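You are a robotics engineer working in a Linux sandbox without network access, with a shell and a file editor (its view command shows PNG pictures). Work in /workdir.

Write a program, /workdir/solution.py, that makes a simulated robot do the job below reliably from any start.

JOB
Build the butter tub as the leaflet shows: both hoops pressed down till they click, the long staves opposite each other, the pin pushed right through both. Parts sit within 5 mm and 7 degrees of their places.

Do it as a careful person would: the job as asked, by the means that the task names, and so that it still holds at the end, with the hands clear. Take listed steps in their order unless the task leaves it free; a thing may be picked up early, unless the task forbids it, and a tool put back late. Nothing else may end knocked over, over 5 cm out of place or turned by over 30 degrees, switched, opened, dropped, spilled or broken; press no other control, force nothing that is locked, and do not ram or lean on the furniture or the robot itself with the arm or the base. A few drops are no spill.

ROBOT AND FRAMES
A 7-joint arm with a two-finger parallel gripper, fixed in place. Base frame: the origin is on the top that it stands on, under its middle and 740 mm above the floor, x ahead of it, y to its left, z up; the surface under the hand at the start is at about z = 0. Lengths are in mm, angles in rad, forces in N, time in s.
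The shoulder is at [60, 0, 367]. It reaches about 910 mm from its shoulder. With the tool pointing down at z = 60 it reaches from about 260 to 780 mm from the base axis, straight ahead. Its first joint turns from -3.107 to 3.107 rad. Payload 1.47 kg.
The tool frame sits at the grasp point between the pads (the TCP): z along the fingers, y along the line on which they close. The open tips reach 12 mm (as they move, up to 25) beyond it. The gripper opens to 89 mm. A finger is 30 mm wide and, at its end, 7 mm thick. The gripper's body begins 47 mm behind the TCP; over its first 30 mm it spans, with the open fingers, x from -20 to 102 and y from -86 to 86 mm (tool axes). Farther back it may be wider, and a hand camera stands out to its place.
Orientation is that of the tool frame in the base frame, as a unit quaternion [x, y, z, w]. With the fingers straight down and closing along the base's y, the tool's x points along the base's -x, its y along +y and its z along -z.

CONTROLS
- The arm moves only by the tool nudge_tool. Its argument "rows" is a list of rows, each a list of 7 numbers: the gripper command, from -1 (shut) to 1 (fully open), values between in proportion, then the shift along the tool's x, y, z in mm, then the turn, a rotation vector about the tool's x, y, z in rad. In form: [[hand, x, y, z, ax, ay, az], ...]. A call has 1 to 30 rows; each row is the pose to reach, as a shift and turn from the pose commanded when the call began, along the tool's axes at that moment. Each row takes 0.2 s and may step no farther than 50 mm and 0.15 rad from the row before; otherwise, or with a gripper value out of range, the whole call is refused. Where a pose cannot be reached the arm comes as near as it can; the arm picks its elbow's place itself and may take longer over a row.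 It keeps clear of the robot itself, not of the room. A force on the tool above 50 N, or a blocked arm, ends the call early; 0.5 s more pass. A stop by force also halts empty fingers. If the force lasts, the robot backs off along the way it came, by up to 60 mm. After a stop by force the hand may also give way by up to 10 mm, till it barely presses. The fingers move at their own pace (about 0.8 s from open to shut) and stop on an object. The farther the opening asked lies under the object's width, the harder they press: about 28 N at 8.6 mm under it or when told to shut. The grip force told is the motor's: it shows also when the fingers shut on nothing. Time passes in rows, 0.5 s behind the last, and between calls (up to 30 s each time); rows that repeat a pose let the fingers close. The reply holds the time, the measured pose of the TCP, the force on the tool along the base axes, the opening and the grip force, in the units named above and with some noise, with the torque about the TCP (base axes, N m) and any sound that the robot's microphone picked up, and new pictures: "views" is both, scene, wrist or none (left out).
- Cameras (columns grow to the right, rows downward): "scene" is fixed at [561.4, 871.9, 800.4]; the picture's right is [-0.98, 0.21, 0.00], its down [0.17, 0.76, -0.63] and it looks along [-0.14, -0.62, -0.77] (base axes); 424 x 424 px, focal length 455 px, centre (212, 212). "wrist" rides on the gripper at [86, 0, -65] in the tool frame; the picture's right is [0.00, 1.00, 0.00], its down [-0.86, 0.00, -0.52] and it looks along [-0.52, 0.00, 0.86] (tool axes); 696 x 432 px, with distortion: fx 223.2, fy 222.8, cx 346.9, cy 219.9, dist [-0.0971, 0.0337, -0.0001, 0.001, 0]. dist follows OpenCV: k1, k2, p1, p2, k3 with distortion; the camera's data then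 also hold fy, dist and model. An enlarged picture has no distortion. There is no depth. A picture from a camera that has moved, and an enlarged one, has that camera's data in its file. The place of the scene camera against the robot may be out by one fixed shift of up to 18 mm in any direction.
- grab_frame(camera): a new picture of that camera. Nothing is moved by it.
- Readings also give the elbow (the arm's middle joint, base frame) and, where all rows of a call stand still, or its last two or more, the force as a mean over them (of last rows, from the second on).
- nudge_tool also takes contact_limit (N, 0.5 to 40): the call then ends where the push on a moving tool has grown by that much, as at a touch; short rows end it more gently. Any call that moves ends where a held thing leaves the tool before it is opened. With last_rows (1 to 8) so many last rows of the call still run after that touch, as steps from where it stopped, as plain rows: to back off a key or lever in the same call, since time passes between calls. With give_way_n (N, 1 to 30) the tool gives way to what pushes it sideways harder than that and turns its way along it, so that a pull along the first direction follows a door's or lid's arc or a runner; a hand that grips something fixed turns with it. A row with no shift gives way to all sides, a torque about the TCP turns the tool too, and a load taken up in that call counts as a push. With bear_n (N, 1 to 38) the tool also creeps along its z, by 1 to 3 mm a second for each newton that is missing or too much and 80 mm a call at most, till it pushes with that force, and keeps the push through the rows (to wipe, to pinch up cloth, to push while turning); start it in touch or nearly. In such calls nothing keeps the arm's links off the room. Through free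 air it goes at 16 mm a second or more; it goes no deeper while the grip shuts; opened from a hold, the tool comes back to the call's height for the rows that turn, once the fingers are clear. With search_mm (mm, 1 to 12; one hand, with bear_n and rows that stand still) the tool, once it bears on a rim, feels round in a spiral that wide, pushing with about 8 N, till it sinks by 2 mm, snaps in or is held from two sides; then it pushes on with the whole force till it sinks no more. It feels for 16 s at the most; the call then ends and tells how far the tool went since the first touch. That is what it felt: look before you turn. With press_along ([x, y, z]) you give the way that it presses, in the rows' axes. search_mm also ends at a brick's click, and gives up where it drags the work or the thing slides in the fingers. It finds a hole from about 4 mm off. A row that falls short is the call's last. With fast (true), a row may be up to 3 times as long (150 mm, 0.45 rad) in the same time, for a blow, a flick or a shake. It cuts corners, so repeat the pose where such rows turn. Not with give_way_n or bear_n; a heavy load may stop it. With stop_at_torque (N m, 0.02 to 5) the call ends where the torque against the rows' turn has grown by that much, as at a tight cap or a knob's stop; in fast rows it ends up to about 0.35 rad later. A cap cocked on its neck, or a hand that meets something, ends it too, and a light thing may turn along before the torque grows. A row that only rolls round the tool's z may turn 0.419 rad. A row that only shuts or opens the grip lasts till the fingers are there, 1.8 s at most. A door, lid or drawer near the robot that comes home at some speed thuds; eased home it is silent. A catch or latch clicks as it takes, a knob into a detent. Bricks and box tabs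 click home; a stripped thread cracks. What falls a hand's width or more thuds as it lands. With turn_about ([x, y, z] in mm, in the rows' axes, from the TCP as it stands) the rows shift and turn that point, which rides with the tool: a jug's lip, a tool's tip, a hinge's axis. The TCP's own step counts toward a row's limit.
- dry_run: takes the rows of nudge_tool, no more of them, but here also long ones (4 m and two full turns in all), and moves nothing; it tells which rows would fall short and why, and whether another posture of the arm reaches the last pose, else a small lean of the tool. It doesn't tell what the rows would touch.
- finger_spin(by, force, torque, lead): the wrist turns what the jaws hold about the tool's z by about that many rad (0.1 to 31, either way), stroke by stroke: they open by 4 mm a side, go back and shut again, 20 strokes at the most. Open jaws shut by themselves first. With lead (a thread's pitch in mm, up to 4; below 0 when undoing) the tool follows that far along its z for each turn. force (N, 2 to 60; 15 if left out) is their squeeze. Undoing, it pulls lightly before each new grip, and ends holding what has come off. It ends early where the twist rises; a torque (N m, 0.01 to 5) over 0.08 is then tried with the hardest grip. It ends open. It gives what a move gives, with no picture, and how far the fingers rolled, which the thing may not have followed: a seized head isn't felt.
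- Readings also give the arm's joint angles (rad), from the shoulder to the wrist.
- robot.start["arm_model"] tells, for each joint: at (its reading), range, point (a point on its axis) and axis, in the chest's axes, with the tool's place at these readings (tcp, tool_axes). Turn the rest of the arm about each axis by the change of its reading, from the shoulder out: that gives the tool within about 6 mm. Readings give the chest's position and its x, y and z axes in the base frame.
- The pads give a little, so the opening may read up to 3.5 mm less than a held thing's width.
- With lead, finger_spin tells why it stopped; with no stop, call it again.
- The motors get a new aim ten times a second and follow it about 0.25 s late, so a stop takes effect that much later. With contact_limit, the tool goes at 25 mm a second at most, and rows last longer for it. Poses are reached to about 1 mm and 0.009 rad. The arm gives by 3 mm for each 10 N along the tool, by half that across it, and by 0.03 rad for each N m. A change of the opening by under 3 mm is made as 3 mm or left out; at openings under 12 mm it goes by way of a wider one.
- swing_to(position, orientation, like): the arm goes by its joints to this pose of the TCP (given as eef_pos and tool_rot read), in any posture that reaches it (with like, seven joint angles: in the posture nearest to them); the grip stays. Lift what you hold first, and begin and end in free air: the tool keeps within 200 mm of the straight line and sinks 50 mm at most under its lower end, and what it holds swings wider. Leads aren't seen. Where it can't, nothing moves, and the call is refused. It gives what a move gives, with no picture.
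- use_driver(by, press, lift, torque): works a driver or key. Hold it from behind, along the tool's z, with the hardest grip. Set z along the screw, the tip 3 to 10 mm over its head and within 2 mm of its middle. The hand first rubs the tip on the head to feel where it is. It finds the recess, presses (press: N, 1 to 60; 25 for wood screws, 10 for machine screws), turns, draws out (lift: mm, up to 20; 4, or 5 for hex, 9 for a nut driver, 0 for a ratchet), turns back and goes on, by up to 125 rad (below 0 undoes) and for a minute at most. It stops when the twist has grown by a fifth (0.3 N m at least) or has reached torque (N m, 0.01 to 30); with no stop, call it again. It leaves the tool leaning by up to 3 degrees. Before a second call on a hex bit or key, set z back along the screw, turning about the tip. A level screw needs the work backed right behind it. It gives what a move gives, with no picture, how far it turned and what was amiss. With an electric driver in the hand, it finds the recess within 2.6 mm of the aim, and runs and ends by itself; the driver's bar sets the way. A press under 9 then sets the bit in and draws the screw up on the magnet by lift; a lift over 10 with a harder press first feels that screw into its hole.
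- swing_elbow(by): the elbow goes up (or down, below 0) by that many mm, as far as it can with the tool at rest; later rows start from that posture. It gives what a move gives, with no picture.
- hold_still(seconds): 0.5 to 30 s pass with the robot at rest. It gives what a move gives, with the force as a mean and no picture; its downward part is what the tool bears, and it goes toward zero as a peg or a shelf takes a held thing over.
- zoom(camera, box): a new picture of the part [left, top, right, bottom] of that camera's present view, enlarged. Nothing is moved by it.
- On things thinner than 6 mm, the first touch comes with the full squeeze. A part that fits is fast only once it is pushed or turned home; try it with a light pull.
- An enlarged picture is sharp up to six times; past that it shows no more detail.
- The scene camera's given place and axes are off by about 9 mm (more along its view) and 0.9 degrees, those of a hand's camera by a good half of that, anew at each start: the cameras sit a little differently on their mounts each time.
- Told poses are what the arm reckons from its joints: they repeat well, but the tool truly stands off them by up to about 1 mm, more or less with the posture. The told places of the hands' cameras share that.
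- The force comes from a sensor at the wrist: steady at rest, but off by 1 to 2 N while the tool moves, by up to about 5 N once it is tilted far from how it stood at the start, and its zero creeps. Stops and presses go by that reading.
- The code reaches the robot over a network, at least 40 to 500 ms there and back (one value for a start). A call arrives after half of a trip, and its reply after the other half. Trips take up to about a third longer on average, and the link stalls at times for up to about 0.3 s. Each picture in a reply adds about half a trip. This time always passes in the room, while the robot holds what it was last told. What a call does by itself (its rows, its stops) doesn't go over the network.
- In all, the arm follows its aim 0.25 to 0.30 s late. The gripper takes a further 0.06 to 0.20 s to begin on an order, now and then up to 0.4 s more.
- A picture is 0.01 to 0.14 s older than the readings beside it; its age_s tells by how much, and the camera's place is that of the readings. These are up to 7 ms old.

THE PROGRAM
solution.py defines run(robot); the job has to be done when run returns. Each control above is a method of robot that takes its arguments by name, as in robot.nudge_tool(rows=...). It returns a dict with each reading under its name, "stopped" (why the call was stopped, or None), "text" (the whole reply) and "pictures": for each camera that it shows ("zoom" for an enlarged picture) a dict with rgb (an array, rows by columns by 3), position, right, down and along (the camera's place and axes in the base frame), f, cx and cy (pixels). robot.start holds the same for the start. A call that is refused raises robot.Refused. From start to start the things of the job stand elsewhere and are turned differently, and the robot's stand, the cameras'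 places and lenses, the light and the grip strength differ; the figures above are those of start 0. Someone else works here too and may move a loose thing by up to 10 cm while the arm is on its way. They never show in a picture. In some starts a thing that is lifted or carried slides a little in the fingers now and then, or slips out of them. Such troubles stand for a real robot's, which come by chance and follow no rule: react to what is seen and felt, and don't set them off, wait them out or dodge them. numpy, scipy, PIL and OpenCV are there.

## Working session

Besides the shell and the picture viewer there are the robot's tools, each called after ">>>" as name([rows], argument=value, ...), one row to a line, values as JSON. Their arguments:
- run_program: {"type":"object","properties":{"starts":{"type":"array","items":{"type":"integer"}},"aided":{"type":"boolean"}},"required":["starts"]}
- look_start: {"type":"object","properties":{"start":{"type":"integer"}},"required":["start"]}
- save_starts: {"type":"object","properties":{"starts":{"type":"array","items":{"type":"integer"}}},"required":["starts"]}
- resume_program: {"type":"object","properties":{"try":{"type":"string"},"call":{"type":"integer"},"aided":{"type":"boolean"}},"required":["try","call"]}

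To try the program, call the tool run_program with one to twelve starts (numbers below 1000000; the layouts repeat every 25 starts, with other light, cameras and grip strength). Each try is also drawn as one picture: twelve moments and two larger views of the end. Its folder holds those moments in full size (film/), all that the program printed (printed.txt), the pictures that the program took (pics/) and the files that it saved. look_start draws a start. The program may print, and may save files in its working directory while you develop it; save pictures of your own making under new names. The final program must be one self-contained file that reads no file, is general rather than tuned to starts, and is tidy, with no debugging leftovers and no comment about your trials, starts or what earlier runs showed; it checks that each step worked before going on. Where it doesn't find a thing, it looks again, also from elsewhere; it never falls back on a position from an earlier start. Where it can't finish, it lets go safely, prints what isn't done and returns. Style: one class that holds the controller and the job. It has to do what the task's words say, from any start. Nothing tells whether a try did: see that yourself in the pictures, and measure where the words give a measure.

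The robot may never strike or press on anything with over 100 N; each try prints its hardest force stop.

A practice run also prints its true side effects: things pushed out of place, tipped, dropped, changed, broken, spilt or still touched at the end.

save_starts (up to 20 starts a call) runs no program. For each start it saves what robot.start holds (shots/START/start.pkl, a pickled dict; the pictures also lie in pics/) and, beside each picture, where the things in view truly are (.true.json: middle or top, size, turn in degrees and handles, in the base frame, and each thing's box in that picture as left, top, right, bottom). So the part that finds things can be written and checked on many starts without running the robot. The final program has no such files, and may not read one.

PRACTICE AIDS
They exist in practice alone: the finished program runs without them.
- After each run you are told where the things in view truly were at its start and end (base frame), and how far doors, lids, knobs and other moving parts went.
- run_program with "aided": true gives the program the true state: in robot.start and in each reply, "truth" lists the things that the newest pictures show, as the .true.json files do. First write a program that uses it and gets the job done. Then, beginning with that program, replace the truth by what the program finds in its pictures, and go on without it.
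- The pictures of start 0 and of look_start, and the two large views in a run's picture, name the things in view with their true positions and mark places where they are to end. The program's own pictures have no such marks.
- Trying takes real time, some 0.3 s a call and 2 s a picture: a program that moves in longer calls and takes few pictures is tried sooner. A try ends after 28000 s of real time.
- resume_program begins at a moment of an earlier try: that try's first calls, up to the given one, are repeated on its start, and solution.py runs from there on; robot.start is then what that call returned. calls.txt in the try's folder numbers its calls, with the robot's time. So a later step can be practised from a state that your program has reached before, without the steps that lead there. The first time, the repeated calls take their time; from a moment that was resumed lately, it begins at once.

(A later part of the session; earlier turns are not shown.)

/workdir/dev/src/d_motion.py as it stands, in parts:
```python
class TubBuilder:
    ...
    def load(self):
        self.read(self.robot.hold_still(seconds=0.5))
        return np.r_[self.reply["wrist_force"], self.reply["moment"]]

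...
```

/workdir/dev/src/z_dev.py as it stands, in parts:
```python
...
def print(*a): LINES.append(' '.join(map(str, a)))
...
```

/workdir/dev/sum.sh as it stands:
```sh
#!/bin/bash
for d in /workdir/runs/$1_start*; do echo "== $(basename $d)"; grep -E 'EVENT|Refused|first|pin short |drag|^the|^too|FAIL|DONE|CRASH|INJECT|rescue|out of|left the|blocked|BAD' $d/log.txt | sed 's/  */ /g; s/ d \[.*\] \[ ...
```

>>> run_program(starts=[408,415,417,418,419,420,421,422,423,424], aided=true)

```text
start 408: the program ran to its end; ended at 1146 s after 658 calls; force stops 0; side effects: none; picture: runs/058_start408/film.png
truly, at the start (base frame, mm): long stave middle [516.0, 169.0, 77.0], turned -150.0 degrees; short stave middle [471.0, 247.0, 58.0], turned -150.0 degrees; short stave middle [411.0, 212.0, 58.0], turned -150.0 degrees; short stave middle [350.0, 177.0, 58.0], turned -150.0 degrees; long stave middle [334.0, 65.0, 77.0], turned -150.0 degrees; short stave middle [289.0, 143.0, 58.0], turned -150.0 degrees; short stave middle [455.0, 134.0, 58.0], turned -150.0 degrees; short stave middle [394.0, 99.0, 58.0], turned -150.0 degrees; tub lid middle [679.0, 145.0, 17.0], turned 45.0 degrees; locking pin middle [231.0, -357.0, 22.0], turned -112.0 degrees; wide hoop middle [143.0, -235.0, 14.0], turned -130.0 degrees; tub leaflet middle [522.0, -183.0, 133.0], turned -143.0 degrees; stave stand middle [402.0, 156.0, 11.0], turned -150.0 degrees; tub bottom middle [283.0, -99.0, 15.0], turned -135.0 degrees
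truly, at the end (base frame, mm): long stave middle [326.0, -58.0, 85.0], turned 135.0 degrees; short stave middle [326.0, -141.0, 66.0], turned 45.0 degrees; short stave middle [224.0, -99.0, 66.0], turned -91.0 degrees; long stave middle [241.0, -141.0, 85.0], turned -45.0 degrees; short stave middle [285.0, -40.0, 66.0], turned 180.0 degrees; short stave middle [284.0, -157.0, 66.0], turned 0.0 degrees; short stave middle [243.0, -57.0, 66.0], turned -135.0 degrees; tub lid middle [284.0, -100.0, 127.0], turned 45.0 degrees; locking pin middle [285.0, -99.0, 131.0], turned -136.0 degrees; wide hoop middle [283.0, -99.0, 26.0], turned -101.0 degrees; narrow hoop middle [283.0, -99.0, 104.0], turned -96.0 degrees; tub bottom middle [283.0, -99.0, 15.0], turned -135.0 degrees; pin rest middle [233.0, -354.0, 12.0], turned -112.0 degrees; tub leaflet middle [522.0, -183.0, 133.0], turned -143.0 degrees; stave stand middle [402.0, 156.0, 11.0], turned -150.0 degrees
['DONE 1145.3']

start 415: the program ran to its end; ended at 1610 s after 779 calls; force stops 0; side effects: none; picture: runs/058_start415/film.png
truly, at the start (base frame, mm): long stave middle [430.0, 599.0, 77.0], turned -111.0 degrees; short stave middle [346.0, 632.0, 58.0], turned -111.0 degrees; short stave middle [321.0, 567.0, 58.0], turned -111.0 degrees; short stave middle [295.0, 501.0, 58.0], turned -111.0 degrees; long stave middle [354.0, 404.0, 77.0], turned -111.0 degrees; short stave middle [270.0, 436.0, 58.0], turned -111.0 degrees; short stave middle [405.0, 534.0, 58.0], turned -111.0 degrees; short stave middle [379.0, 469.0, 58.0], turned -111.0 degrees; tub lid middle [255.0, 776.0, 17.0], turned -177.0 degrees; locking pin middle [381.0, -30.0, 22.0], turned -81.0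 degrees; wide hoop middle [223.0, 36.0, 14.0], turned -94.0 degrees; narrow hoop middle [261.0, -150.0, 10.0], turned -91.0 degrees; tub leaflet middle [582.0, 279.0, 133.0], turned -89.0 degrees; pin rest middle [381.0, -26.0, 12.0], turned -81.0 degrees; tub bottom middle [270.0, 230.0, 15.0], turned -90.0 degrees; juniper billet middle [590.0, -150.0, 28.0], turned -92.0 degrees
truly, at the end (base frame, mm): long stave middle [272.0, 290.0, 85.0], turned 179.0 degrees; short stave middle [211.0, 231.0, 66.0], turned -90.0 degrees; short stave middle [230.0, 272.0, 66.0], turned -135.0 degrees; long stave middle [270.0, 172.0, 85.0], turned 0.0 degrees; short stave middle [313.0, 189.0, 66.0], turned 44.0 degrees; short stave middle [229.0, 189.0, 66.0], turned -46.0 degrees; tub lid middle [270.0, 230.0, 127.0], turned -90.0 degrees; locking pin middle [271.0, 231.0, 131.0], turned -90.0 degrees; wide hoop middle [271.0, 230.0, 26.0], turned -62.0 degrees; narrow hoop middle [271.0, 230.0, 104.0], turned -60.0 degrees; tub bottom middle [271.0, 230.0, 15.0], turned -90.0 degrees; pin rest middle [381.0, -27.0, 12.0], turned -81.0 degrees; tub leaflet middle [582.0, 279.0, 133.0], turned -89.0 degrees; stave stand middle [350.0, 518.0, 11.0], turned -111.0 degrees
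['DONE 1608.9']

start 417: the program ran to its end; ended at 1016 s after 692 calls; force stops 0; side effects: none; picture: runs/058_start417/film.png
truly, at the start (base frame, mm): long stave middle [699.0, 149.0, 77.0], turned -152.0 degrees; short stave middle [656.0, 228.0, 58.0], turned -152.0 degrees; short stave middle [594.0, 195.0, 58.0], turned -152.0 degrees; short stave middle [533.0, 162.0, 58.0], turned -152.0 degrees; long stave middle [513.0, 50.0, 77.0], turned -152.0 degrees; short stave middle [471.0, 129.0, 58.0], turned -152.0 degrees; short stave middle [637.0, 115.0, 58.0], turned -152.0 degrees; short stave middle [575.0, 82.0, 58.0], turned -152.0 degrees; tub lid middle [759.0, 297.0, 17.0], turned -131.0 degrees; locking pin middle [280.0, -408.0, 7.0], turned 52.0 degrees; wide hoop middle [226.0, -143.0, 14.0], turned -138.0 degrees; narrow hoop middle [49.0, -273.0, 10.0], turned -154.0 degrees; tub bottom middle [354.0, -28.0, 15.0], turned -135.0 degrees; stave stand middle [585.0, 139.0, 11.0], turned -152.0 degrees
truly, at the end (base frame, mm): long stave middle [396.0, 14.0, 85.0], turned 135.0 degrees; short stave middle [396.0, -71.0, 66.0], turned 45.0 degrees; short stave middle [294.0, -29.0, 66.0], turned -90.0 degrees; long stave middle [311.0, -71.0, 85.0], turned -45.0 degrees; short stave middle [353.0, 31.0, 66.0], turned -179.0 degrees; short stave middle [354.0, -87.0, 66.0], turned 0.0 degrees; short stave middle [312.0, 13.0, 66.0], turned -135.0 degrees; tub lid middle [354.0, -28.0, 127.0], turned -135.0 degrees; locking pin middle [353.0, -28.0, 131.0], turned -135.0 degrees; wide hoop middle [354.0, -29.0, 26.0], turned -139.0 degrees; narrow hoop middle [354.0, -29.0, 104.0], turned -129.0 degrees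; tub bottom middle [354.0, -29.0, 15.0], turned -135.0 degrees; pin rest middle [283.0, -269.0, 12.0], turned -135.0 degrees; tub leaflet middle [619.0, -191.0, 133.0], turned -138.0 degrees; stave stand middle [559.0, 121.0, 11.0], turned -148.0 degrees
['DONE 1015.4']

start 418: the program ran to its end; ended at 1228 s after 817 calls; force stops 0; side effects: none; picture: runs/058_start418/film.png
truly, at the start (base frame, mm): long stave middle [508.0, 212.0, 77.0], turned -137.0 degrees; short stave middle [447.0, 278.0, 58.0], turned -137.0 degrees; short stave middle [395.0, 231.0, 58.0], turned -137.0 degrees; short stave middle [344.0, 183.0, 58.0], turned -137.0 degrees; long stave middle [353.0, 70.0, 77.0], turned -137.0 degrees; short stave middle [292.0, 136.0, 58.0], turned -137.0 degrees; short stave middle [456.0, 164.0, 58.0], turned -137.0 degrees; short stave middle [405.0, 117.0, 58.0], turned -137.0 degrees; tub lid middle [651.0, 312.0, 17.0], turned 101.0 degrees; locking pin middle [198.0, -345.0, 22.0], turned -136.0 degrees; wide hoop middle [151.0, -229.0, 14.0], turned -130.0 degrees; stave stand middle [400.0, 174.0, 11.0], turned -137.0 degrees
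truly, at the end (base frame, mm): long stave middle [326.0, -57.0, 85.0], turned 134.0 degrees; short stave middle [283.0, -157.0, 66.0], turned 0.0 degrees; short stave middle [342.0, -99.0, 66.0], turned 90.0 degrees; short stave middle [225.0, -98.0, 66.0], turned -90.0 degrees; long stave middle [241.0, -140.0, 85.0], turned -45.0 degrees; short stave middle [284.0, -39.0, 66.0], turned -180.0 degrees; short stave middle [325.0, -141.0, 66.0], turned 45.0 degrees; short stave middle [241.0, -56.0, 66.0], turned -135.0 degrees; tub lid middle [283.0, -99.0, 127.0], turned 45.0 degrees; locking pin middle [284.0, -99.0, 131.0], turned -136.0 degrees; wide hoop middle [283.0, -99.0, 26.0], turned -98.0 degrees; narrow hoop middle [283.0, -99.0, 104.0], turned -84.0 degrees; tub bottom middle [283.0, -99.0, 15.0], turned -135.0 degrees; pin rest middle [200.0, -344.0, 12.0], turned -136.0 degrees; tub leaflet middle [492.0, -289.0, 133.0], turned -144.0 degrees; stave stand middle [400.0, 174.0, 11.0], turned -137.0 degrees
['DONE 1228.1']

start 419: the program ran to its end; ended at 1590 s after 835 calls; force stops 0; side effects: none; picture: runs/058_start419/film.png
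truly, at the start (base frame, mm): long stave middle [327.0, 225.0, 77.0], turned -80.0 degrees; short stave middle [238.0, 209.0, 58.0], turned -80.0 degrees; short stave middle [251.0, 140.0, 58.0], turned -80.0 degrees; short stave middle [263.0, 71.0, 58.0], turned -80.0 degrees; long stave middle [364.0, 19.0, 77.0], turned -80.0 degrees; short stave middle [275.0, 3.0, 58.0], turned -80.0 degrees; short stave middle [339.0, 156.0, 58.0], turned -80.0 degrees; short stave middle [352.0, 87.0, 58.0], turned -80.0 degrees; tub lid middle [97.0, 299.0, 17.0], turned -106.0 degrees; locking pin middle [435.0, -432.0, 7.0], turned 94.0 degrees; wide hoop middle [245.0, -350.0, 14.0], turned -82.0 degrees; narrow hoop middle [159.0, -567.0, 10.0], turned -107.0 degrees; pin rest middle [390.0, -390.0, 12.0], turned -90.0 degrees; tub bottom middle [270.0, -170.0, 15.0], turned -90.0 degrees; tub leaflet middle [574.0, -45.0, 133.0], turned -93.0 degrees; juniper billet middle [590.0, -550.0, 28.0], turned -92.0 degrees
truly, at the end (base frame, mm): long stave middle [271.0, -231.0, 85.0], turned 0.0 degrees; short stave middle [212.0, -172.0, 66.0], turned -89.0 degrees; short stave middle [230.0, -213.0, 66.0], turned -45.0 degrees; long stave middle [271.0, -112.0, 85.0], turned -180.0 degrees; short stave middle [313.0, -214.0, 66.0], turned 45.0 degrees; tub lid middle [271.0, -172.0, 127.0], turned -90.0 degrees; locking pin middle [271.0, -170.0, 131.0], turned -90.0 degrees; wide hoop middle [271.0, -171.0, 26.0], turned -51.0 degrees; narrow hoop middle [271.0, -171.0, 104.0], turned -76.0 degrees; tub bottom middle [271.0, -171.0, 15.0], turned -90.0 degrees; pin rest middle [390.0, -390.0, 12.0], turned -89.0 degrees; tub leaflet middle [574.0, -45.0, 133.0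], turned -93.0 degrees; stave stand middle [301.0, 114.0, 11.0], turned -80.0 degrees
['DONE 1589.1']

start 420: the program ran to its end; ended at 1362 s after 728 calls; force stops 0; side effects: none; picture: runs/058_start420/film.png
truly, at the start (base frame, mm): long stave middle [554.0, 291.0, 77.0], turned -118.0 degrees; short stave middle [475.0, 333.0, 58.0], turned -118.0 degrees; short stave middle [442.0, 271.0, 58.0], turned -118.0 degrees; short stave middle [410.0, 208.0, 58.0], turned -118.0 degrees; long stave middle [457.0, 105.0, 77.0], turned -118.0 degrees; short stave middle [378.0, 146.0, 58.0], turned -118.0 degrees; short stave middle [522.0, 229.0, 58.0], turned -118.0 degrees; short stave middle [490.0, 167.0, 58.0], turned -118.0 degrees; tub lid middle [712.0, 359.0, 17.0], turned 167.0 degrees; locking pin middle [269.0, -254.0, 22.0], turned -155.0 degrees; wide hoop middle [167.0, -140.0, 14.0], turned -136.0 degrees; narrow hoop middle [31.0, -286.0, 10.0], turned -114.0 degrees; tub leaflet middle [590.0, -189.0, 133.0], turned -134.0 degrees; tub bottom middle [354.0, -28.0, 15.0], turned -135.0 degrees; pin rest middle [272.0, -253.0, 12.0], turned -155.0 degrees
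truly, at the end (base frame, mm): long stave middle [396.0, 14.0, 85.0], turned 135.0 degrees; short stave middle [397.0, -71.0, 66.0], turned 45.0 degrees; short stave middle [413.0, -28.0, 66.0], turned 90.0 degrees; short stave middle [295.0, -29.0, 66.0], turned -89.0 degrees; long stave middle [314.0, -70.0, 85.0], turned -45.0 degrees; short stave middle [353.0, 30.0, 66.0], turned 180.0 degrees; short stave middle [355.0, -87.0, 66.0], turned 0.0 degrees; short stave middle [312.0, 13.0, 66.0], turned -134.0 degrees; tub lid middle [355.0, -28.0, 127.0], turned 45.0 degrees; locking pin middle [355.0, -27.0, 131.0], turned -134.0 degrees; wide hoop middle [354.0, -28.0, 26.0], turned -103.0 degrees; narrow hoop middle [354.0, -28.0, 104.0], turned -83.0 degrees; tub bottom middle [354.0, -28.0, 15.0], turned -135.0 degrees; pin rest middle [273.0, -253.0, 12.0], turned -155.0 degrees; tub leaflet middle [590.0, -189.0, 133.0], turned -134.0 degrees; stave stand middle [466.0, 219.0, 11.0], turned -118.0 degrees
['DONE 1361.2']

start 421: the program ran to its end; ended at 965 s after 578 calls; force stops 0; side effects: none; picture: runs/058_start421/film.png
truly, at the start (base frame, mm): long stave middle [623.0, 20.0, 77.0], turned -162.0 degrees; short stave middle [595.0, 105.0, 58.0], turned -162.0 degrees; short stave middle [529.0, 84.0, 58.0], turned -162.0 degrees; short stave middle [462.0, 62.0, 58.0], turned -162.0 degrees; long stave middle [423.0, -45.0, 77.0], turned -162.0 degrees; short stave middle [396.0, 41.0, 58.0], turned -162.0 degrees; short stave middle [556.0, -2.0, 58.0], turned -162.0 degrees; short stave middle [490.0, -23.0, 58.0], turned -162.0 degrees; tub lid middle [576.0, 345.0, 17.0], turned -106.0 degrees; locking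 pin middle [242.0, -356.0, 22.0], turned -115.0 degrees; wide hoop middle [136.0, -209.0, 14.0], turned -150.0 degrees; narrow hoop middle [-64.0, -294.0, 10.0], turned -118.0 degrees; stave stand middle [509.0, 30.0, 11.0], turned -162.0 degrees; tub leaflet middle [551.0, -268.0, 133.0], turned -135.0 degrees; tub bottom middle [283.0, -99.0, 15.0], turned -135.0 degrees; juniper billet middle [877.0, 43.0, 20.0], turned -132.0 degrees
truly, at the end (base frame, mm): long stave middle [623.0, 20.0, 77.0], turned -162.0 degrees; short stave middle [595.0, 105.0, 58.0], turned -162.0 degrees; short stave middle [529.0, 84.0, 58.0], turned -162.0 degrees; short stave middle [462.0, 62.0, 58.0], turned -162.0 degrees; long stave middle [423.0, -45.0, 77.0], turned -162.0 degrees; short stave middle [396.0, 41.0, 58.0], turned -162.0 degrees; short stave middle [556.0, -2.0, 58.0], turned -162.0 degrees; short stave middle [490.0, -23.0, 58.0], turned -162.0 degrees; tub lid middle [576.0, 345.0, 17.0], turned -106.0 degrees; locking pin middle [280.0, -113.0, 44.0], turned -107.0 degrees; wide hoop middle [283.0, -99.0, 26.0], turned -120.0 degrees; narrow hoop middle [-64.0, -294.0, 10.0], turned -118.0 degrees; tub bottom middle [283.0, -99.0, 15.0], turned -135.0 degrees; stave stand middle [509.0, 30.0, 11.0], turned -162.0 degrees; tub leaflet middle [551.0, -268.0, 133.0], turned -135.0 degrees
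['FAILED too many tries went wrong']

start 422: the program ran to its end; ended at 438 s after 182 calls; force stops 0; side effects: none; picture: runs/058_start422/film.png
truly, at the start (base frame, mm): long stave middle [535.0, 299.0, 77.0], turned -112.0 degrees; short stave middle [452.0, 333.0, 58.0], turned -112.0 degrees; short stave middle [425.0, 269.0, 58.0], turned -112.0 degrees; short stave middle [399.0, 204.0, 58.0], turned -112.0 degrees; long stave middle [455.0, 105.0, 77.0], turned -112.0 degrees; short stave middle [372.0, 139.0, 58.0], turned -112.0 degrees; short stave middle [508.0, 235.0, 58.0], turned -112.0 degrees; short stave middle [482.0, 170.0, 58.0], turned -112.0 degrees; tub lid middle [677.0, 338.0, 17.0], turned -131.0 degrees; locking pin middle [294.0, -405.0, 7.0], turned 59.0 degrees; wide hoop middle [215.0, -136.0, 14.0], turned -136.0 degrees; narrow hoop middle [123.0, -372.0, 10.0], turned -141.0 degrees; stave stand middle [453.0, 219.0, 11.0], turned -112.0 degrees; tub bottom middle [354.0, -28.0, 15.0], turned -135.0 degrees
truly, at the end (base frame, mm): long stave middle [513.0, 309.0, 75.0], turned -112.0 degrees; short stave middle [452.0, 334.0, 58.0], turned -112.0 degrees; short stave middle [425.0, 269.0, 58.0], turned -112.0 degrees; short stave middle [399.0, 204.0, 58.0], turned -113.0 degrees; long stave middle [404.0, 128.0, 46.0], turned -112.0 degrees; short stave middle [347.0, 150.0, 55.0], turned -112.0 degrees; short stave middle [493.0, 241.0, 57.0], turned -112.0 degrees; tub lid middle [677.0, 338.0, 17.0], turned -131.0 degrees; locking pin middle [375.0, -180.0, 6.0], turned -160.0 degrees; wide hoop middle [354.0, -29.0, 27.0], turned -106.0 degrees; narrow hoop middle [123.0, -372.0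, 10.0], turned -141.0 degrees; juniper billet middle [311.0, -523.0, 28.0], turned -137.0 degrees; pin rest middle [283.0, -269.0, 12.0], turned -135.0 degrees
['FAILED the stave stand is nowhere to be seen']

start 423: the program ran to its end; ended at 1245 s after 660 calls; force stops 0; side effects: none; picture: runs/058_start423/film.png
truly, at the start (base frame, mm): long stave middle [219.0, 327.0, 77.0], turned -67.0 degrees; short stave middle [136.0, 292.0, 58.0], turned -67.0 degrees; short stave middle [164.0, 227.0, 58.0], turned -67.0 degrees; short stave middle [191.0, 163.0, 58.0], turned -67.0 degrees; long stave middle [301.0, 133.0, 77.0], turned -67.0 degrees; short stave middle [218.0, 98.0, 58.0], turned -67.0 degrees; short stave middle [247.0, 262.0, 58.0], turned -67.0 degrees; short stave middle [274.0, 198.0, 58.0], turned -67.0 degrees; tub lid middle [226.0, 509.0, 17.0], turned -24.0 degrees; locking pin middle [335.0, -331.0, 22.0], turned -69.0 degrees; wide hoop middle [171.0, -273.0, 14.0], turned -99.0 degrees; narrow hoop middle [190.0, -480.0, 10.0], turned -92.0 degrees; tub leaflet middle [557.0, 16.0, 133.0], turned -83.0 degrees; tub bottom middle [270.0, -70.0, 15.0], turned -90.0 degrees; pin rest middle [334.0, -328.0, 12.0], turned -69.0 degrees
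truly, at the end (base frame, mm): long stave middle [270.0, -130.0, 85.0], turned 1.0 degrees; short stave middle [210.0, -70.0, 66.0], turned -90.0 degrees; short stave middle [162.0, 227.0, 58.0], turned -68.0 degrees; short stave middle [228.0, -112.0, 66.0], turned -45.0 degrees; long stave middle [267.0, -11.0, 85.0], turned -180.0 degrees; short stave middle [310.0, -28.0, 66.0], turned 135.0 degrees; short stave middle [328.0, -69.0, 66.0], turned 90.0 degrees; short stave middle [311.0, -112.0, 66.0], turned 45.0 degrees; tub lid middle [226.0, 509.0, 17.0], turned -24.0 degrees; locking pin middle [335.0, -331.0, 22.0], turned -69.0 degrees; wide hoop middle [269.0, -70.0, 26.0], turned -69.0 degrees; narrow hoop middle [190.0, -480.0, 10.0], turned -92.0 degrees; stave stand middle [218.0, 212.0, 11.0], turned -67.0 degrees; tub bottom middle [269.0, -70.0, 15.0], turned -90.0 degrees; tub leaflet middle [557.0, 16.0, 133.0], turned -83.0 degrees
['FAILED too many tries went wrong']

start 424: the program did not end by itself; ended at 146 s after 64 calls; force stops 0; side effects: none; picture: runs/058_start424/film.png
truly, at the start (base frame, mm): long stave middle [273.0, 99.0, 77.0], turned -53.0 degrees; short stave middle [201.0, 44.0, 58.0], turned -53.0 degrees; short stave middle [244.0, -11.0, 58.0], turned -53.0 degrees; short stave middle [286.0, -67.0, 58.0], turned -53.0 degrees; long stave middle [400.0, -69.0, 77.0], turned -53.0 degrees; short stave middle [328.0, -123.0, 58.0], turned -53.0 degrees; short stave middle [315.0, 43.0, 58.0], turned -53.0 degrees; short stave middle [358.0, -13.0, 58.0], turned -53.0 degrees; tub lid middle [157.0, 241.0, 17.0], turned 92.0 degrees; locking pin middle [828.0, -210.0, 7.0], turned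 -40.0 degrees; wide hoop middle [576.0, -339.0, 14.0], turned -48.0 degrees; narrow hoop middle [705.0, -473.0, 10.0], turned -70.0 degrees; tub bottom middle [523.0, -141.0, 15.0], turned -45.0 degrees; stave stand middle [300.0, -12.0, 11.0], turned -53.0 degrees; pin rest middle [764.0, -212.0, 12.0], turned -45.0 degrees; tub leaflet middle [626.0, 124.0, 133.0], turned -50.0 degrees
truly, at the end (base frame, mm): long stave middle [273.0, 99.0, 77.0], turned -53.0 degrees; short stave middle [201.0, 44.0, 58.0], turned -53.0 degrees; short stave middle [244.0, -11.0, 58.0], turned -53.0 degrees; short stave middle [286.0, -67.0, 58.0], turned -53.0 degrees; long stave middle [400.0, -69.0, 77.0], turned -53.0 degrees; short stave middle [328.0, -123.0, 58.0], turned -53.0 degrees; short stave middle [315.0, 43.0, 58.0], turned -53.0 degrees; short stave middle [358.0, -13.0, 58.0], turned -53.0 degrees; tub lid middle [157.0, 241.0, 17.0], turned 92.0 degrees; locking pin middle [828.0, -210.0, 7.0], turned -40.0 degrees; wide hoop middle [576.0, -339.0, 14.0], turned -48.0 degrees; narrow hoop middle [705.0, -473.0, 10.0], turned -70.0 degrees; pin rest middle [764.0, -212.0, 12.0], turned -45.0 degrees; tub bottom middle [523.0, -141.0, 15.0], turned -45.0 degrees; tub leaflet middle [626.0, 124.0, 133.0], turned -50.0 degrees; juniper billet middle [1018.0, -184.0, 28.0], turned -47.0 degrees
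```

```bash
cd /workdir; dev/sum.sh 058 90; cat runs/058_start424/printed.txt | tail -20; ls runs/058_start424
```

```text
== 058_start408
EVENT slide narrow hoop [0.9 0.7 4. ] -1.0|EVENT slide locking pin [ 0.6 -0.5 2.3] -3.0| [150 t1142] pin short 0.47 [0.2, -0.7, -0.3]|DONE 1145.3|
== 058_start415
 !! stopped in row 4: the held thing left the tool [281.4 1.6 62.3] [-0.6 0.4 0.8 2.7 2. -|the wide hoop slipped out|EVENT slide long stave [0.4 0.3 4.9] -0.0| [98 t908] first 5.02 [0.5, -0.6, 0.9]|EVENT slide short stave [0. 0.3 6.5] 0.0|the narrow hoop slipped out| [163 t1467] drag [1.0, 2.9, 6.3]| [176 t1605] pin short -0.75 [1.0, -0.9, -0.5]|DONE 1608.9|
== 058_start417
 [111 t676] track narrow hoop 0.06 err [ 14.5 -42.1 -0.5] tilt 0/0 BAD|the narrow hoop is no longer where it was| [115 t705] still narrow hoop 0.0 err [ 17.8 -93.7 -0.5] tilt 0/0 BAD| [143 t906] drag [3.9, 3.3, 7.3]| [144 t908] still tub lid 0.17 err [-8.8 5.9 0. ] tilt 0/0 BAD| [162 t1013] pin short 0.41 [-0.3, 0.3, 0.1]|DONE 1015.4|
== 058_start418
 !! stopped in row 4: the held thing left the tool [ 169. -295.4 238.3] [-1.7 -0.5 0.5 2.7|the wide hoop slipped out|EVENT slide wide hoop [-1. 0.2 5.6] -0.0|EVENT slide long stave [ 0.1 -0.1 6.1] -0.0| [82 t473] hold short stave 0.46 0.16 0.46 err [-7. 16.7 4. ] tilt 27/17 BAD|EVENT slide short stave [11. -0.3 9.2] -26.0| [83 t483] hold short stave 0.39 0.39 0.43 err [-7.6 15.8 4.2] tilt 0/13 BAD|the short stave does not lie in the hand as it should| [84 t486] hold short stave 0.35 0.35 0.38 err [-7.4 15.4 4.4] tilt 27/17 BAD| [85 t493] hold short stave 0.4 0.4 0.42 err [-8.1 16.7 3.7] tilt 0/13 BAD| [92 t538] still short stave 0.06 err [34.8 -1.1 43. ] tilt 0/90 BAD| [99 t562] rescue [17. 72.8] [16.9 0. 61.5] 64.42 upright 1.0|EVENT slide short stave [-0.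 -0.2 4.2] -1.0| [193 t1226] pin short -0.02 [0.0, 0.1, -0.1]|DONE 1228.1|
== 058_start419
the fingers met something on the way to the locking pin| [45 t270] review short stave 0.58 err [-2.7 0.9 1.1] tilt 1/0 BAD|the fingers met something on the way to the locking pin|the fingers met something on the way to the locking pin| [59 t406] review short stave 0.58 err [-2.7 0. 1.5] tilt 1/0 BAD|EVENT slide locking pin [ 1.3 -0.6 -3. ] 1.0| [65 t472] hold locking pin 0.65 0.65 0.67 err [2.8 0.7 3.5] tilt 0/1 BAD| [71 t527] hold locking pin 0.61 0.61 0.61 err [2.5 2.5 0.6] tilt 0/1 BAD| [82 t620] track long stave 0.77 err [ 0.6 -2.9 1.3] tilt 1/0 BAD| [83 t632] hold long stave 0.71 0.71 0.77 err [ 0.9 -2.8 1.3] tilt 0/0 BAD|EVENT slide narrow hoop [0.1 0.3 2.4] 1.0|EVENT slide locking pin [ 2.8 -0.4 -2.2] 1.0| [148 t1203] hold locking pin 0.69 0.69 0.75 err [2.6 0.8 7.3] tilt 0/23 BAD| [155 t1266] hold tub lid 0.7 0.31 0.7 err [0.2 2.1 2.5] tilt 1/0 BAD|EVENT slide tub lid [0. 0. 9.7] -0.0|the lid caught on the way down| [157 t1275] hold tub lid 0.7 0.7 0.71 err [0.8 1.5 3.1] tilt 1/1 BAD| [158 t1283] hold tub lid 0.74 0.74 0.75 err [-0.5 2. 2.7] tilt 0/0 BAD| [162 t1310] hold tub lid 0.73 0.73 0.75 err [-1.3 2.4 2.2] tilt 0/0 BAD| !! stopped in row 4: the held thing left the tool [ 253.6 -410.7 235.9] [-1.7 0.7 0.8 1.6|the tub lid slipped out| [172 t1404] hold tub lid 0.74 0.74 0.77 err [-1. -1.9 2.5] tilt 0/0 BAD| !! stopped in row 4: the held thing left the tool [ 253.8 -410.3 233.8] [-0.3 1. -1.4 1.7|the tub lid slipped out| [182 t1498] hold tub lid 0.72 0.72 0.76 err [0.8 1.9 2.4] tilt 0/0 BAD| [183 t1506] hold tub lid 0.74 0.74 0.75 err [-1.9 1.2 2.8] tilt 0/0 BAD| [185 t1515] inspect tub lid 0.8 err [-1.4 1.5 2.6] tilt 0/0 BAD| [191 t1586] pin short 0.27 [1.0, 0.7, 0.2]|DONE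 1589.1|
== 058_start420
 [35 t232] track wide hoop 0.08 err [-8.2 40.3 0. ] tilt 0/0 BAD|the wide hoop is no longer where it was| [39 t283] still wide hoop 0.01 err [-3.4 44.8 0. ] tilt 0/0 BAD|EVENT slide wide hoop [-0.1 0.3 4.2] -0.0| [109 t849] hold short stave 0.65 0.3 0.65 err [-1.7 0.7 3.5] tilt 5/3 BAD|EVENT slide short stave [ 8.4 1.4 10.9] -4.0|EVENT slide short stave [-1.8 0.9 2.5] 1.0|EVENT slide narrow hoop [1. 0.8 3.5] -1.0| [143 t1169] drag [1.2, 0.8, 6.9]| [156 t1268] pin short 53.25 [0.3, 0.1, 0.3]|the pin caught on the way in| [165 t1358] pin short -0.85 [-0.4, 0.0, 0.3]|DONE 1361.2|
== 058_start421
the wide hoop did not click|the wide hoop did not click|the wide hoop did not click|the wide hoop did not click|EVENT slide locking pin [2.9 0.2 0.4] 0.0|the wide hoop did not click|the wide hoop did not click|FAILED too many tries went wrong|
== 058_start422
EVENT slide locking pin [ 2.5 0.2 -0.3] -7.0| [45 t324] inspect locking pin 0.16 err [-129.7 -61.7 39.4] tilt 0/158 BAD|the locking pin did not stay where it was put|FAILED the stave stand is nowhere to be seen|
== 058_start423
 !! out of reach, : row 4 (row 4: the arm would meet the robot's body; short by 10.0 mm an|the fingers did not close on the short stave| !! out of reach, : row 18 (row 18: the arm would meet the robot's body; short by 8.0 mm a| !! out of reach, : row 3 (row 3: the arm would meet the robot's body; short by 4.0 mm and|the fingers did not close on the short stave| [117 t912] review short stave 0.67 err [ 2.8 -3.5 -1.3] tilt 3/0 BAD| [118 t924] still short stave 0.69 err [ 2.6 -3.3 -1.3] tilt 3/0 BAD| [119 t954] track short stave 0.58 err [ 2.6 -3.2 -1.3] tilt 3/0 BAD|EVENT slide short stave [-1.7 1.1 -0.4] 3.0| !! out of reach, : row 4 (row 4: the arm would meet the robot's body; short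 by 11.0 mm an|the fingers did not close on the short stave| !! out of reach, : row 18 (row 18: the arm would meet the robot's body; short by 8.0 mm a| !! out of reach, : row 1 (row 1: the arm would meet the robot's body; short by 8.0 mm and| !! out of reach, : row 1 (row 1: the arm would meet the robot's body; short by 8.0 mm and|the arm did not get where it should| !! out of reach, : row 1 (row 1: the arm would meet the robot's body; short by 24.0 mm an| !! out of reach, : row 9 (row 9: the arm would meet the robot's body; short by 35.0 mm an| !! out of reach, : row 1 (row 1: the arm would meet the robot's body; short by 7.0 mm and| !! out of reach, : row 1 (row 1: the arm would meet the robot's body; short by 8.0 mm and|the arm did not get where it should| !! out of reach, : row 1 (row 1: the arm would meet the robot's body; short by 22.0 mm an| !! out of reach, : row 1 (row 1: the arm would meet the robot's body; short by 7.0 mm and| !! out of reach, : row 1 (row 1: the arm would meet the robot's body; short by 7.0 mm and|the arm did not get where it should| !! out of reach, : row 1 (row 1: the arm would meet the robot's body; short by 25.0 mm an| !! out of reach, : row 1 (row 1: the arm would meet the robot's body; short by 7.0 mm and| !! out of reach, : row 1 (row 1: the arm would meet the robot's body; short by 7.0 mm and|the arm did not get where it should| !! out of reach, : row 1 (row 1: the arm would meet the robot's body; short by 25.0 mm an| !! out of reach, : row 1 (row 1: the arm would meet the robot's body; short by 7.0 mm and| !! out of reach, : row 1 (row 1: the arm would meet the robot's body; short by 7.0 mm and|the arm did not get where it should| !! out of reach, : row 1 (row 1: the arm would meet the robot's body; short by 25.0 mm an| !! out of reach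, : row 1 (row 1: the arm would meet the robot's body; short by 7.0 mm and| !! out of reach, : row 1 (row 1: the arm would meet the robot's body; short by 7.0 mm and|the arm did not get where it should| !! out of reach, : row 1 (row 1: the arm would meet the robot's body; short by 25.0 mm an| !! out of reach, : row 1 (row 1: the arm would meet the robot's body; short by 7.0 mm and| !! out of reach, : row 1 (row 1: the arm would meet the robot's body; short by 7.0 mm and|the arm did not get where it should|FAILED too many tries went wrong|
== 058_start424

calls.txt
film
film.png
pics
printed.txt
solution.pygrep: /workdir/runs/058_start424/log.txt: No such file or directory
```

```bash
cd /workdir; cat runs/058_start424/printed.txt; tail -5 runs/058_start424/calls.txt; free -m; echo; sed -n '/hoop proud/,$p' runs/058_start421/log.txt | cut -c1-170 | head -70
```

```text
60 140.0 s zoom
61 142.7 s nudge_tool
62 143.0 s zoom
63 145.7 s nudge_tool
64 145.9 s zoom
               total        used        free      shared  buff/cache   available
Mem:            3984         323        3490          13         402        3661
Swap:              0           0           0

  [43 t288] hoop proud -0.33
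  [44 t291] inspect wide hoop d [-0.5 -0.1 -0.1] [ 0.2 -0.  -0. ] 0.86 err [ 0.  -0.3  0.3] tilt 0/0
  [44 t291] choose 3.3 0
  [45 t298] still locking pin d [0.1 0.1 0. ] [0. 0. 0.] 0.73 err [ 1.2 -0.3  0.2] tilt 0/0
  [45 t298] choose 22.42 1
  wrist 1 [-1.8  0.5  1.4  1.8  2.6 -1.3 -1. ]
  [46 t313] track locking pin d [-0.3  0.1  0. ] [ 0.  0. -0.] 0.69 err [ 0.9 -0.3  0.2] tilt 0/0
  [47 t315] track locking pin d [ 0.3 -0.2  0. ] [ 0.  0. -0.] 0.65 err [ 1.1 -0.4  0.2] tilt 0/0
  [48 t326] hold locking pin d [-0.3  0.1  0.3] [ 0.  -0.5  0. ] 0.62 0.62 0.61 err [ 0.6 -0.3  0.2] tilt 1/1
  [49 t332] hold locking pin d [ 0.3  0.1 -0.2] [ 0.  -0.1 -0.1] 0.61 0.61 0.64 err [ 1.2  0.7 -0.1] tilt 0/1
   !! heard: snap [284.2 -99.1  55.7] [-1.   0.5  0.9  2.7  1.9 -0.4 -0.3] 7.3
  [50 t339] inspect locking pin d [-0.  1.  0.] [ 0.   0.  -0.3] 0.65 err [0.5 0.3 1.4] tilt 0/0
  [50 t346] press 75.5 [ 0.1  0.  -0.3  0.   0.   0. ]
  [50 t349] press 74.1 [ 0.1  0.1 -0.3 -0.   0.   0. ]
  [50 t351] press 73.1 [ 0.2  0.1 -0.1 -0.   0.   0. ]
  [50 t353] press 71.9 [ 0.4  0.   2.4 -0.   0.1  0. ]
  [50 t356] press 71.6 [ 0.  -0.2  7.4  0.   0.1 -0. ]
  [50 t358] press 71.5 [ 0.2  0.1 11.6  0.   0.  -0. ]
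  [50 t360] press 71.4 [-0.4  0.3 19.5  0.1  0.1 -0. ]
  [50 t362] press 70.9 [-0.1  0.7 27.5  0.1  0.1  0. ]
  [50 t365] press 70.9 [ 0.5 -2.6 22.5 -0.   0.1 -0.1]
  [50 t367] press 70.8 [-0.7  1.1 40.   0.1  0.1 -0. ]
the wide hoop did not click
RECOVER at [ -0.6   1.6 122.8]
  [50 t377] choose 13.04 0
  wrist 0 [-0.9 -0.3  0.1  2.3  0.   1.1  1.6]
  [53 t398] review long stave d [-0.3 -0.3 -0.6] [-0.4  0.1 -0. ] 0.7 err [-0.2 -0.5 -0.6] tilt 0/0
  [53 t398] review short stave d [-0.3 -0.4 -0.3] [-0.4  0.2  0. ] 0.68 err [-0.6 -0.2 -0.3] tilt 0/0
  [53 t398] review short stave d [-0.3 -0.1 -0.5] [-0.1  0.2 -0.2] 0.68 err [-0.4 -0.9 -0.5] tilt 0/0
  [53 t398] review long stave d [-0.1 -0.2 -0.1] [-0.1 -0.  -0.1] 0.77 err [-0.9 -0.4 -0.1] tilt 0/0
  [53 t398] review short stave d [-1.  -0.4 -1.2] [-0.6  0.9  0. ] 0.72 err [-0.4  0.1 -1.2] tilt 1/0
  [53 t398] review short stave d [ 0.7  0.7 -0.2] [ 0.3 -0.4  0.5] 0.67 err [ 0.4 -0.4 -0.2] tilt 1/0
  [53 t398] review short stave d [-0.1  0.1 -0.6] [ 0.   0.2 -0. ] 0.67 err [-0.4 -0.1 -0.6] tilt 0/0
  [53 t398] review short stave d [ 0.2 -0.4 -0.3] [-0.2 -0.  -0.3] 0.75 err [-0.1 -1.2 -0.4] tilt 0/0
  [53 t398] choose 9.55 0
  [54 t415] still wide hoop d [ 0.9  0.9 -0. ] [ 0. -0. -0.] 0.77 err [0.9 0.5 1.3] tilt 0/0
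  [55 t415] still locking pin d [-1.5 -0.2  0. ] [ 0.   0.  -0.1] 0.73 err [-1.3  1.1  1.4] tilt 0/0
  [55 t415] choose 22.35 1
  wrist 1 [-1.8  0.5  1.4  1.8  2.6 -1.3 -1. ]
  [56 t437] track locking pin d [ 0.9 -0.5  0. ] [ 0.   0.  -0.1] 0.64 err [-0.3  0.6  1.4] tilt 0/0
  [57 t439] track locking pin d [0.1 0.3 0. ] [0.  0.  0.1] 0.64 err [-0.2  0.9  1.4] tilt 0/0
  [58 t450] hold locking pin d [-0.2  0.1  0.1] [0.  0.2 0. ] 0.56 0.56 0.63 err [0.7 0.1 1.9] tilt 0/2
  [59 t453] hold locking pin d [-0.2  0.1  0. ] [0.  0.2 0. ] 0.58 0.58 0.65 err [0.4 0.1 1.6] tilt 0/1
  [60 t459] inspect locking pin d [-0.9  0.1  0. ] [ 0.   0.  -0.2] 0.64 err [0.4 0.7 1.4] tilt 0/0
  [60 t469] press 75.6 [ 0.2 -0.1  0.1  0.   0.   0. ]
  [60 t472] press 73.8 [ 0.2 -0.1  0.2  0.   0.   0. ]
  [60 t474] press 72.3 [ 0.3  0.1 -0.1 -0.   0.   0. ]
  [60 t476] press 71.6 [ 0.2 -0.2  2.7  0.   0.   0. ]
  [60 t478] press 71.4 [-0.2  0.   7.5  0.   0.   0. ]
  [60 t481] press 71.2 [-0.7 -1.5 14.7  0.   0.   0. ]
  [60 t483] press 71.1 [ 0.1  0.4 19.   0.   0.   0. ]
  [60 t485] press 71.0 [-0.4  0.6 27.4  0.1  0.  -0. ]
  [60 t487] press 70.9 [-0.9 -1.1 35.4  0.1  0.   0. ]
  [60 t490] press 70.8 [-0.9  0.5 45.1  0.2 -0.  -0. ]
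the wide hoop did not click
RECOVER at [ -0.3  -0.8 122.1]
  [60 t498] choose 13.04 0
  wrist 0 [-0.8 -0.3  0.1  2.3  0.   1.1  1.6]
  [63 t519] review long stave d [-0.3  0.  -0.2] [ 0.1  0.1 -0. ] 0.68 err [-0.5 -0.5 -0.8] tilt 0/0
  [63 t519] review short stave d [-0.6  0.3 -0. ] [0.3 0.2 0.1] 0.66 err [-1.  -0.1 -0.3] tilt 0/0
  [63 t519] review short stave d [-0.3  0.4  0.2] [0.2 0.  0.3] 0.68 err [-0.7 -0.7 -0.3] tilt 0/0
  [63 t519] review long stave d [-0.3  0.  -0.7] [0.1 0.  0. ] 0.75 err [-1.1 -0.5 -0.8] tilt 0/0
  [63 t519] review short stave d [ 0.1 -0.   0.3] [ 0.1 -0.3 -0.2] 0.72 err [-0.5 -0.  -0.9] tilt 1/0
  [63 t519] review short stave d [-0.9 -0.8 -0.3] [-0.5  0.5 -0.4] 0.64 err [-0.1 -0.8 -0.5] tilt 0/0
  [63 t519] review short stave d [-0.7  0.1 -0.4] [0.1 0.4 0.2] 0.67 err [-0.8 -0.2 -1. ] tilt 1/0
  [63 t519] review short stave d [-0.1 -0.1 -0.2] [-0.1 -0.1  0.2] 0.74 err [-0.2 -1.3 -0.6] tilt 0/0
  [63 t519] choose 9.38 0
  [64 t530] still wide hoop d [-0.5 -0.1  0. ] [-0. -0.  0.] 0.74 err [0.4 0.4 1.3] tilt 0/0
  [65 t530] still locking pin d [-1.8  0.6  0. ] [0.  0.  0.2] 0.71 err [-1.5  1.3  1.4] tilt 0/0
  [65 t530] choose 22.35 1
```

```bash
cd /workdir; sed -n '/hoop proud/,$p' runs/058_start422/log.txt | cut -c1-200 | head -70
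```

```text
  [38 t267] hoop proud -0.43
  [39 t270] inspect wide hoop d [0.2 0.2 0.1] [ 0.1 -0.  -0. ] 0.86 err [-0.9  1.1  0.5] tilt 0/0
  [39 t270] choose 10.31 -1
  [40 t277] still locking pin d [-0.6 -0.6  0. ] [-0.  -0.  -0.1] 0.69 err [ 0.2 -1.  -0.7] tilt 2/2
  [40 t277] choose 8.85 -1
  [41 t287] track locking pin d [ 0.1  0.3 -0. ] [-0.  -0.  -0.1] 0.66 err [ 0.3 -0.7 -0.7] tilt 2/2
  [42 t290] track locking pin d [-0.1 -0.5  0. ] [ 0.  -0.   0.1] 0.68 err [ 0.2 -1.2 -0.7] tilt 2/2
  [43 t299] hold locking pin d [ 0.1 -0.4  0. ] [-0.  -0.   0.2] 0.63 0.63 0.64 err [ 0.1 -1.1 -0.1] tilt 2/2
  [44 t311] hold locking pin d [ 0.1 -0.4 -1.3] [-0.8  6.6  0.3] 0.61 0.45 0.61 err [-0.6 -0.1 -0.5] tilt 7/9
EVENT slide locking pin [ 2.5  0.2 -0.3] -7.0
  [45 t324] inspect locking pin d [-6.7  5.9  0. ] [ 0.   0.  -2.1] 0.16 err [-129.7  -61.7   39.4] tilt 0/158 BAD
the locking pin did not stay where it was put
RECOVER at [ -6.1  -6.7 137.6]
  [45 t331] choose 13.25 0
  wrist 0 [-0.8 -0.3  0.1  2.3  0.   1.1  1.6]
  [48 t358] choose 2.93 0
  [49 t365] search stave stand 0.04
  [49 t365] choose 0.93 0
  [50 t370] search stave stand 0.07
  [50 t370] choose 1.82 0
  [51 t377] search stave stand 0.03
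  [51 t377] choose 8.73 0
  [52 t383] search stave stand 0.06
  [52 t383] choose 11.09 0
  [53 t390] search stave stand 0.06
  [53 t390] choose 2.3 0
  [54 t397] search stave stand 0.04
  [54 t397] choose 20.99 0
  [55 t408] search stave stand 0.04
  [55 t408] choose 33.89 0
  [56 t417] search stave stand 0.07
  [56 t417] choose 0.35 0
  [57 t422] search stave stand 0.06
  [57 t422] choose 1.77 0
  [58 t429] search stave stand 0.05
  [58 t429] choose 1.47 0
  [59 t434] search stave stand 0.06
FAILED the stave stand is nowhere to be seen
TRUTH [('long stave', [-351.0, -125.0, 75.0], 23), ('short stave', [-326.0, -186.0, 58.0], 0), ('short stave', [-260.0, -159.0, 58.0], 0), ('short stave', [-196.0, -132.0, 58.0], 0), ('long stave', [-
```

View /workdir/runs/058_start422/film.png

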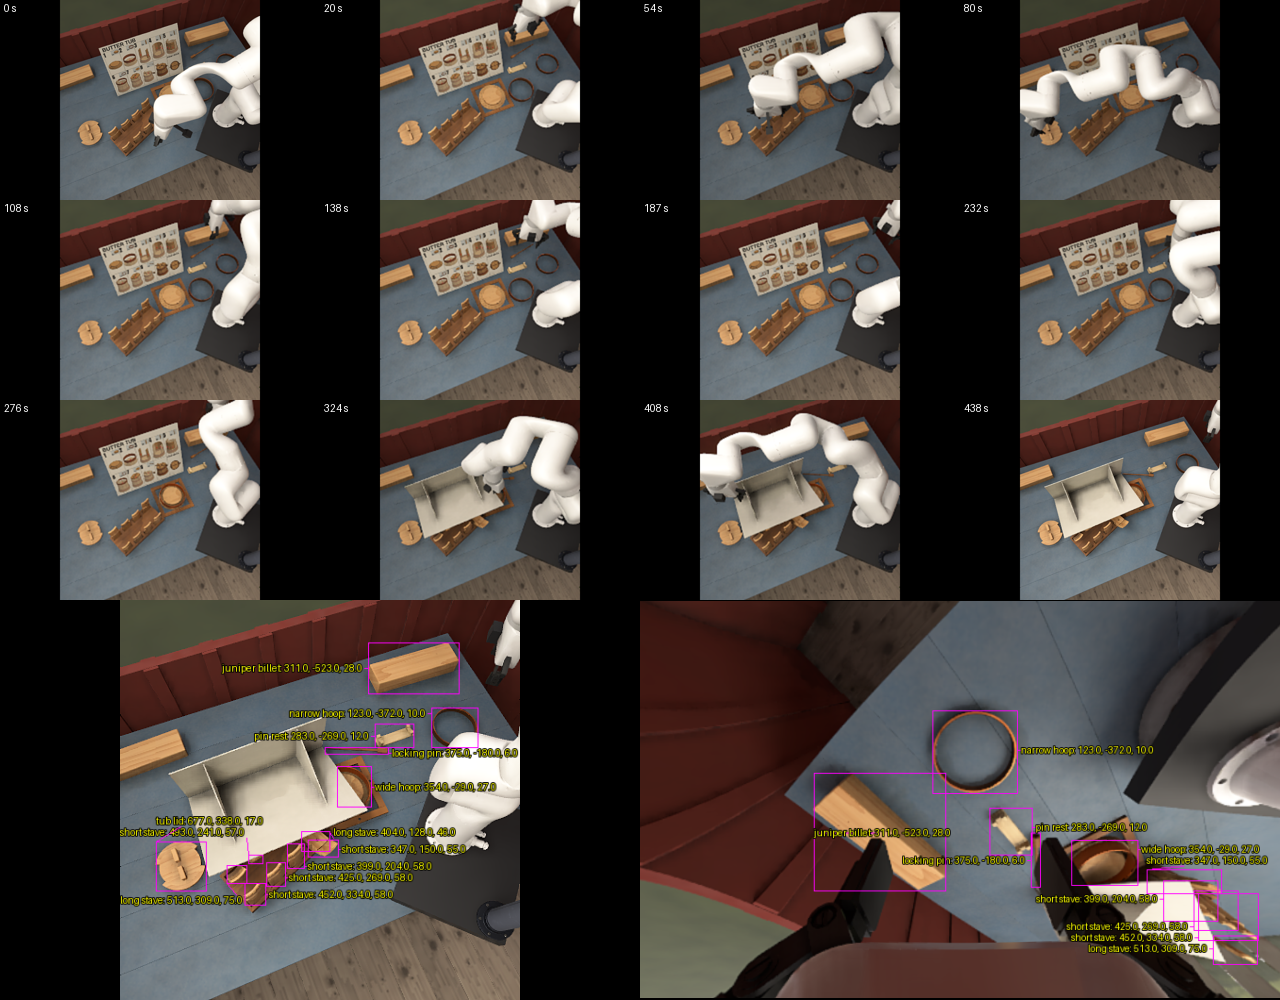

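```bash
cd /workdir; ls shots | tr '\n' ' '; cat > dev/t24.py <<'E'
import json,glob,numpy as np
for s in range(25):
    T={}
    for f in glob.glob(f'/workdir/shots/{s}/pics/*.true.json')+glob.glob(f'/workdir/shots/{s+25}/pics/*.true.json'):
        j=json.load(open(f)); j=j if isinstance(j,list) else j.get('things',j)
        for t in j: T.setdefault(t['name'],t)
    if s==0: print(T.get('tub leaflet'))
    b=T.get('tub bottom')
    if not b: print(s,'no bottom',list(T)); continue
    c=np.array(b['centre'][:2]); a=np.radians(b['yaw']); R=np.array([[np.cos(a),np.sin(a)],[-np.sin(a),np.cos(a)]])
    def L(n): 
        t=T.get(n); return (np.r_[R@(np.array(t['centre'][:2])-c),(t['yaw']-b['yaw']+90)%180-90].round().astype(int).tolist() if t else None)
    print(s,'j1',(R@(np.array([60,0])-c)).round(),'leaf',L('tub leaflet'),'pin',L('locking pin'),'rest',L('pin rest'),'stand',L('stave stand'),'lid',L('tub lid'))
E
python dev/t24.py
```

```text
0 1 10 11 12 13 14 15 16 17 18 19 2 20 21 22 23 24 3 4 5 6 7 8 9 None
0 j1 [ 187. -177.] leaf None pin [212, 136, 20] rest None stand [-271, 45, -1] lid [-535, -133, 52]
1 j1 [ 230. -210.] leaf None pin [267, 135, 13] rest None stand [-242, 89, 4] lid [-471, -102, 89]
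2 j1 [ 238. -228.] leaf [-135, 285, 1] pin [190, 204, 9] rest [187, 204, 9] stand [-275, 25, 0] lid [-528, -79, -83]
3 j1 [  88. -228.] leaf [-126, 256, -9] pin [280, 115, 0] rest [277, 115, 0] stand None lid [-571, 75, -73]
4 j1 [ 138. -177.] leaf [-115, 238, 5] pin [315, 184, 4] rest None stand [-255, 7, 15] lid [-530, -24, -39]
5 j1 [  88. -228.] leaf [-149, 286, 1] pin [201, 133, -5] rest [197, 134, -5] stand None lid [-518, 54, 40]
6 j1 [ 188. -228.] leaf None pin [212, 124, 13] rest None stand [-276, -120, 4] lid [-520, -4, 82]
7 j1 [  88. -228.] leaf [-129, 309, 2] pin [204, 160, 28] rest None stand [-264, 106, -6] lid [-499, -88, -33]
8 no bottom ['long stave', 'short stave', 'tub lid', 'locking pin', 'wide hoop', 'stave stand']
9 j1 [-170. -210.] leaf None pin [289, 215, 22] rest [220, 120, 0] stand None lid [-556, -128, 80]
10 j1 [ -70. -210.] leaf [-144, 278, -3] pin [187, 192, 37] rest [185, 190, 37] stand None lid [-559, 15, -22]
11 j1 [ 170. -270.] leaf None pin None rest None stand [-277, -4, -2] lid [-461, -213, -81]
12 j1 [  88. -228.] leaf [-1, 281, 2] pin [234, 118, 5] rest None stand [-265, -107, 16] lid [-431, 122, -71]
13 j1 [ 130. -210.] leaf [-106, 294, 0] pin [220, 87, -9] rest None stand [-255, 25, 12] lid [-495, -120, -81]
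14 j1 [ 137. -228.] leaf [-95, 299, 1] pin [122, 119, -5] rest [118, 120, -5] stand None lid [-554, -31, 34]
15 j1 [ 230. -210.] leaf [-49, 312, 1] pin [260, 111, 9] rest None stand [-288, 80, -21] lid [-546, -15, -87]
16 j1 [ 137. -228.] leaf [-78, 302, -4] pin [283, 218, 4] rest [219, 120, 0] stand None lid [-583, 88, 11]
17 j1 [ 188. -228.] leaf [-72, 303, -3] pin [321, 216, 7] rest [221, 120, 0] stand None lid [-516, 57, 4]
18 j1 [  88. -228.] leaf [-13, 282, -9] pin [234, 114, -1] rest [231, 114, -1] stand None lid [-551, -30, 56]
19 j1 [-170. -210.] leaf [-125, 304, -3] pin [262, 165, 4] rest None stand [-284, 31, 10] lid None
20 j1 [ 188. -228.] leaf [-53, 281, 1] pin [220, 100, -20] rest [217, 101, -20] stand None lid [-527, -21, -58]
21 j1 [  88. -228.] leaf None pin [211, 153, 20] rest None stand [-251, 69, -27] lid [-521, -107, 29]
22 no bottom ['long stave', 'short stave', 'tub lid', 'locking pin', 'wide hoop', 'narrow hoop', 'stave stand']
23 j1 [ -70. -210.] leaf [-86, 287, 7] pin [261, 65, 21] rest None stand [-282, -52, 23] lid [-579, -44, 66]
24 no bottom ['long stave', 'short stave', 'tub lid', 'locking pin', 'wide hoop', 'narrow hoop', 'juniper billet', 'tub leaflet']
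```

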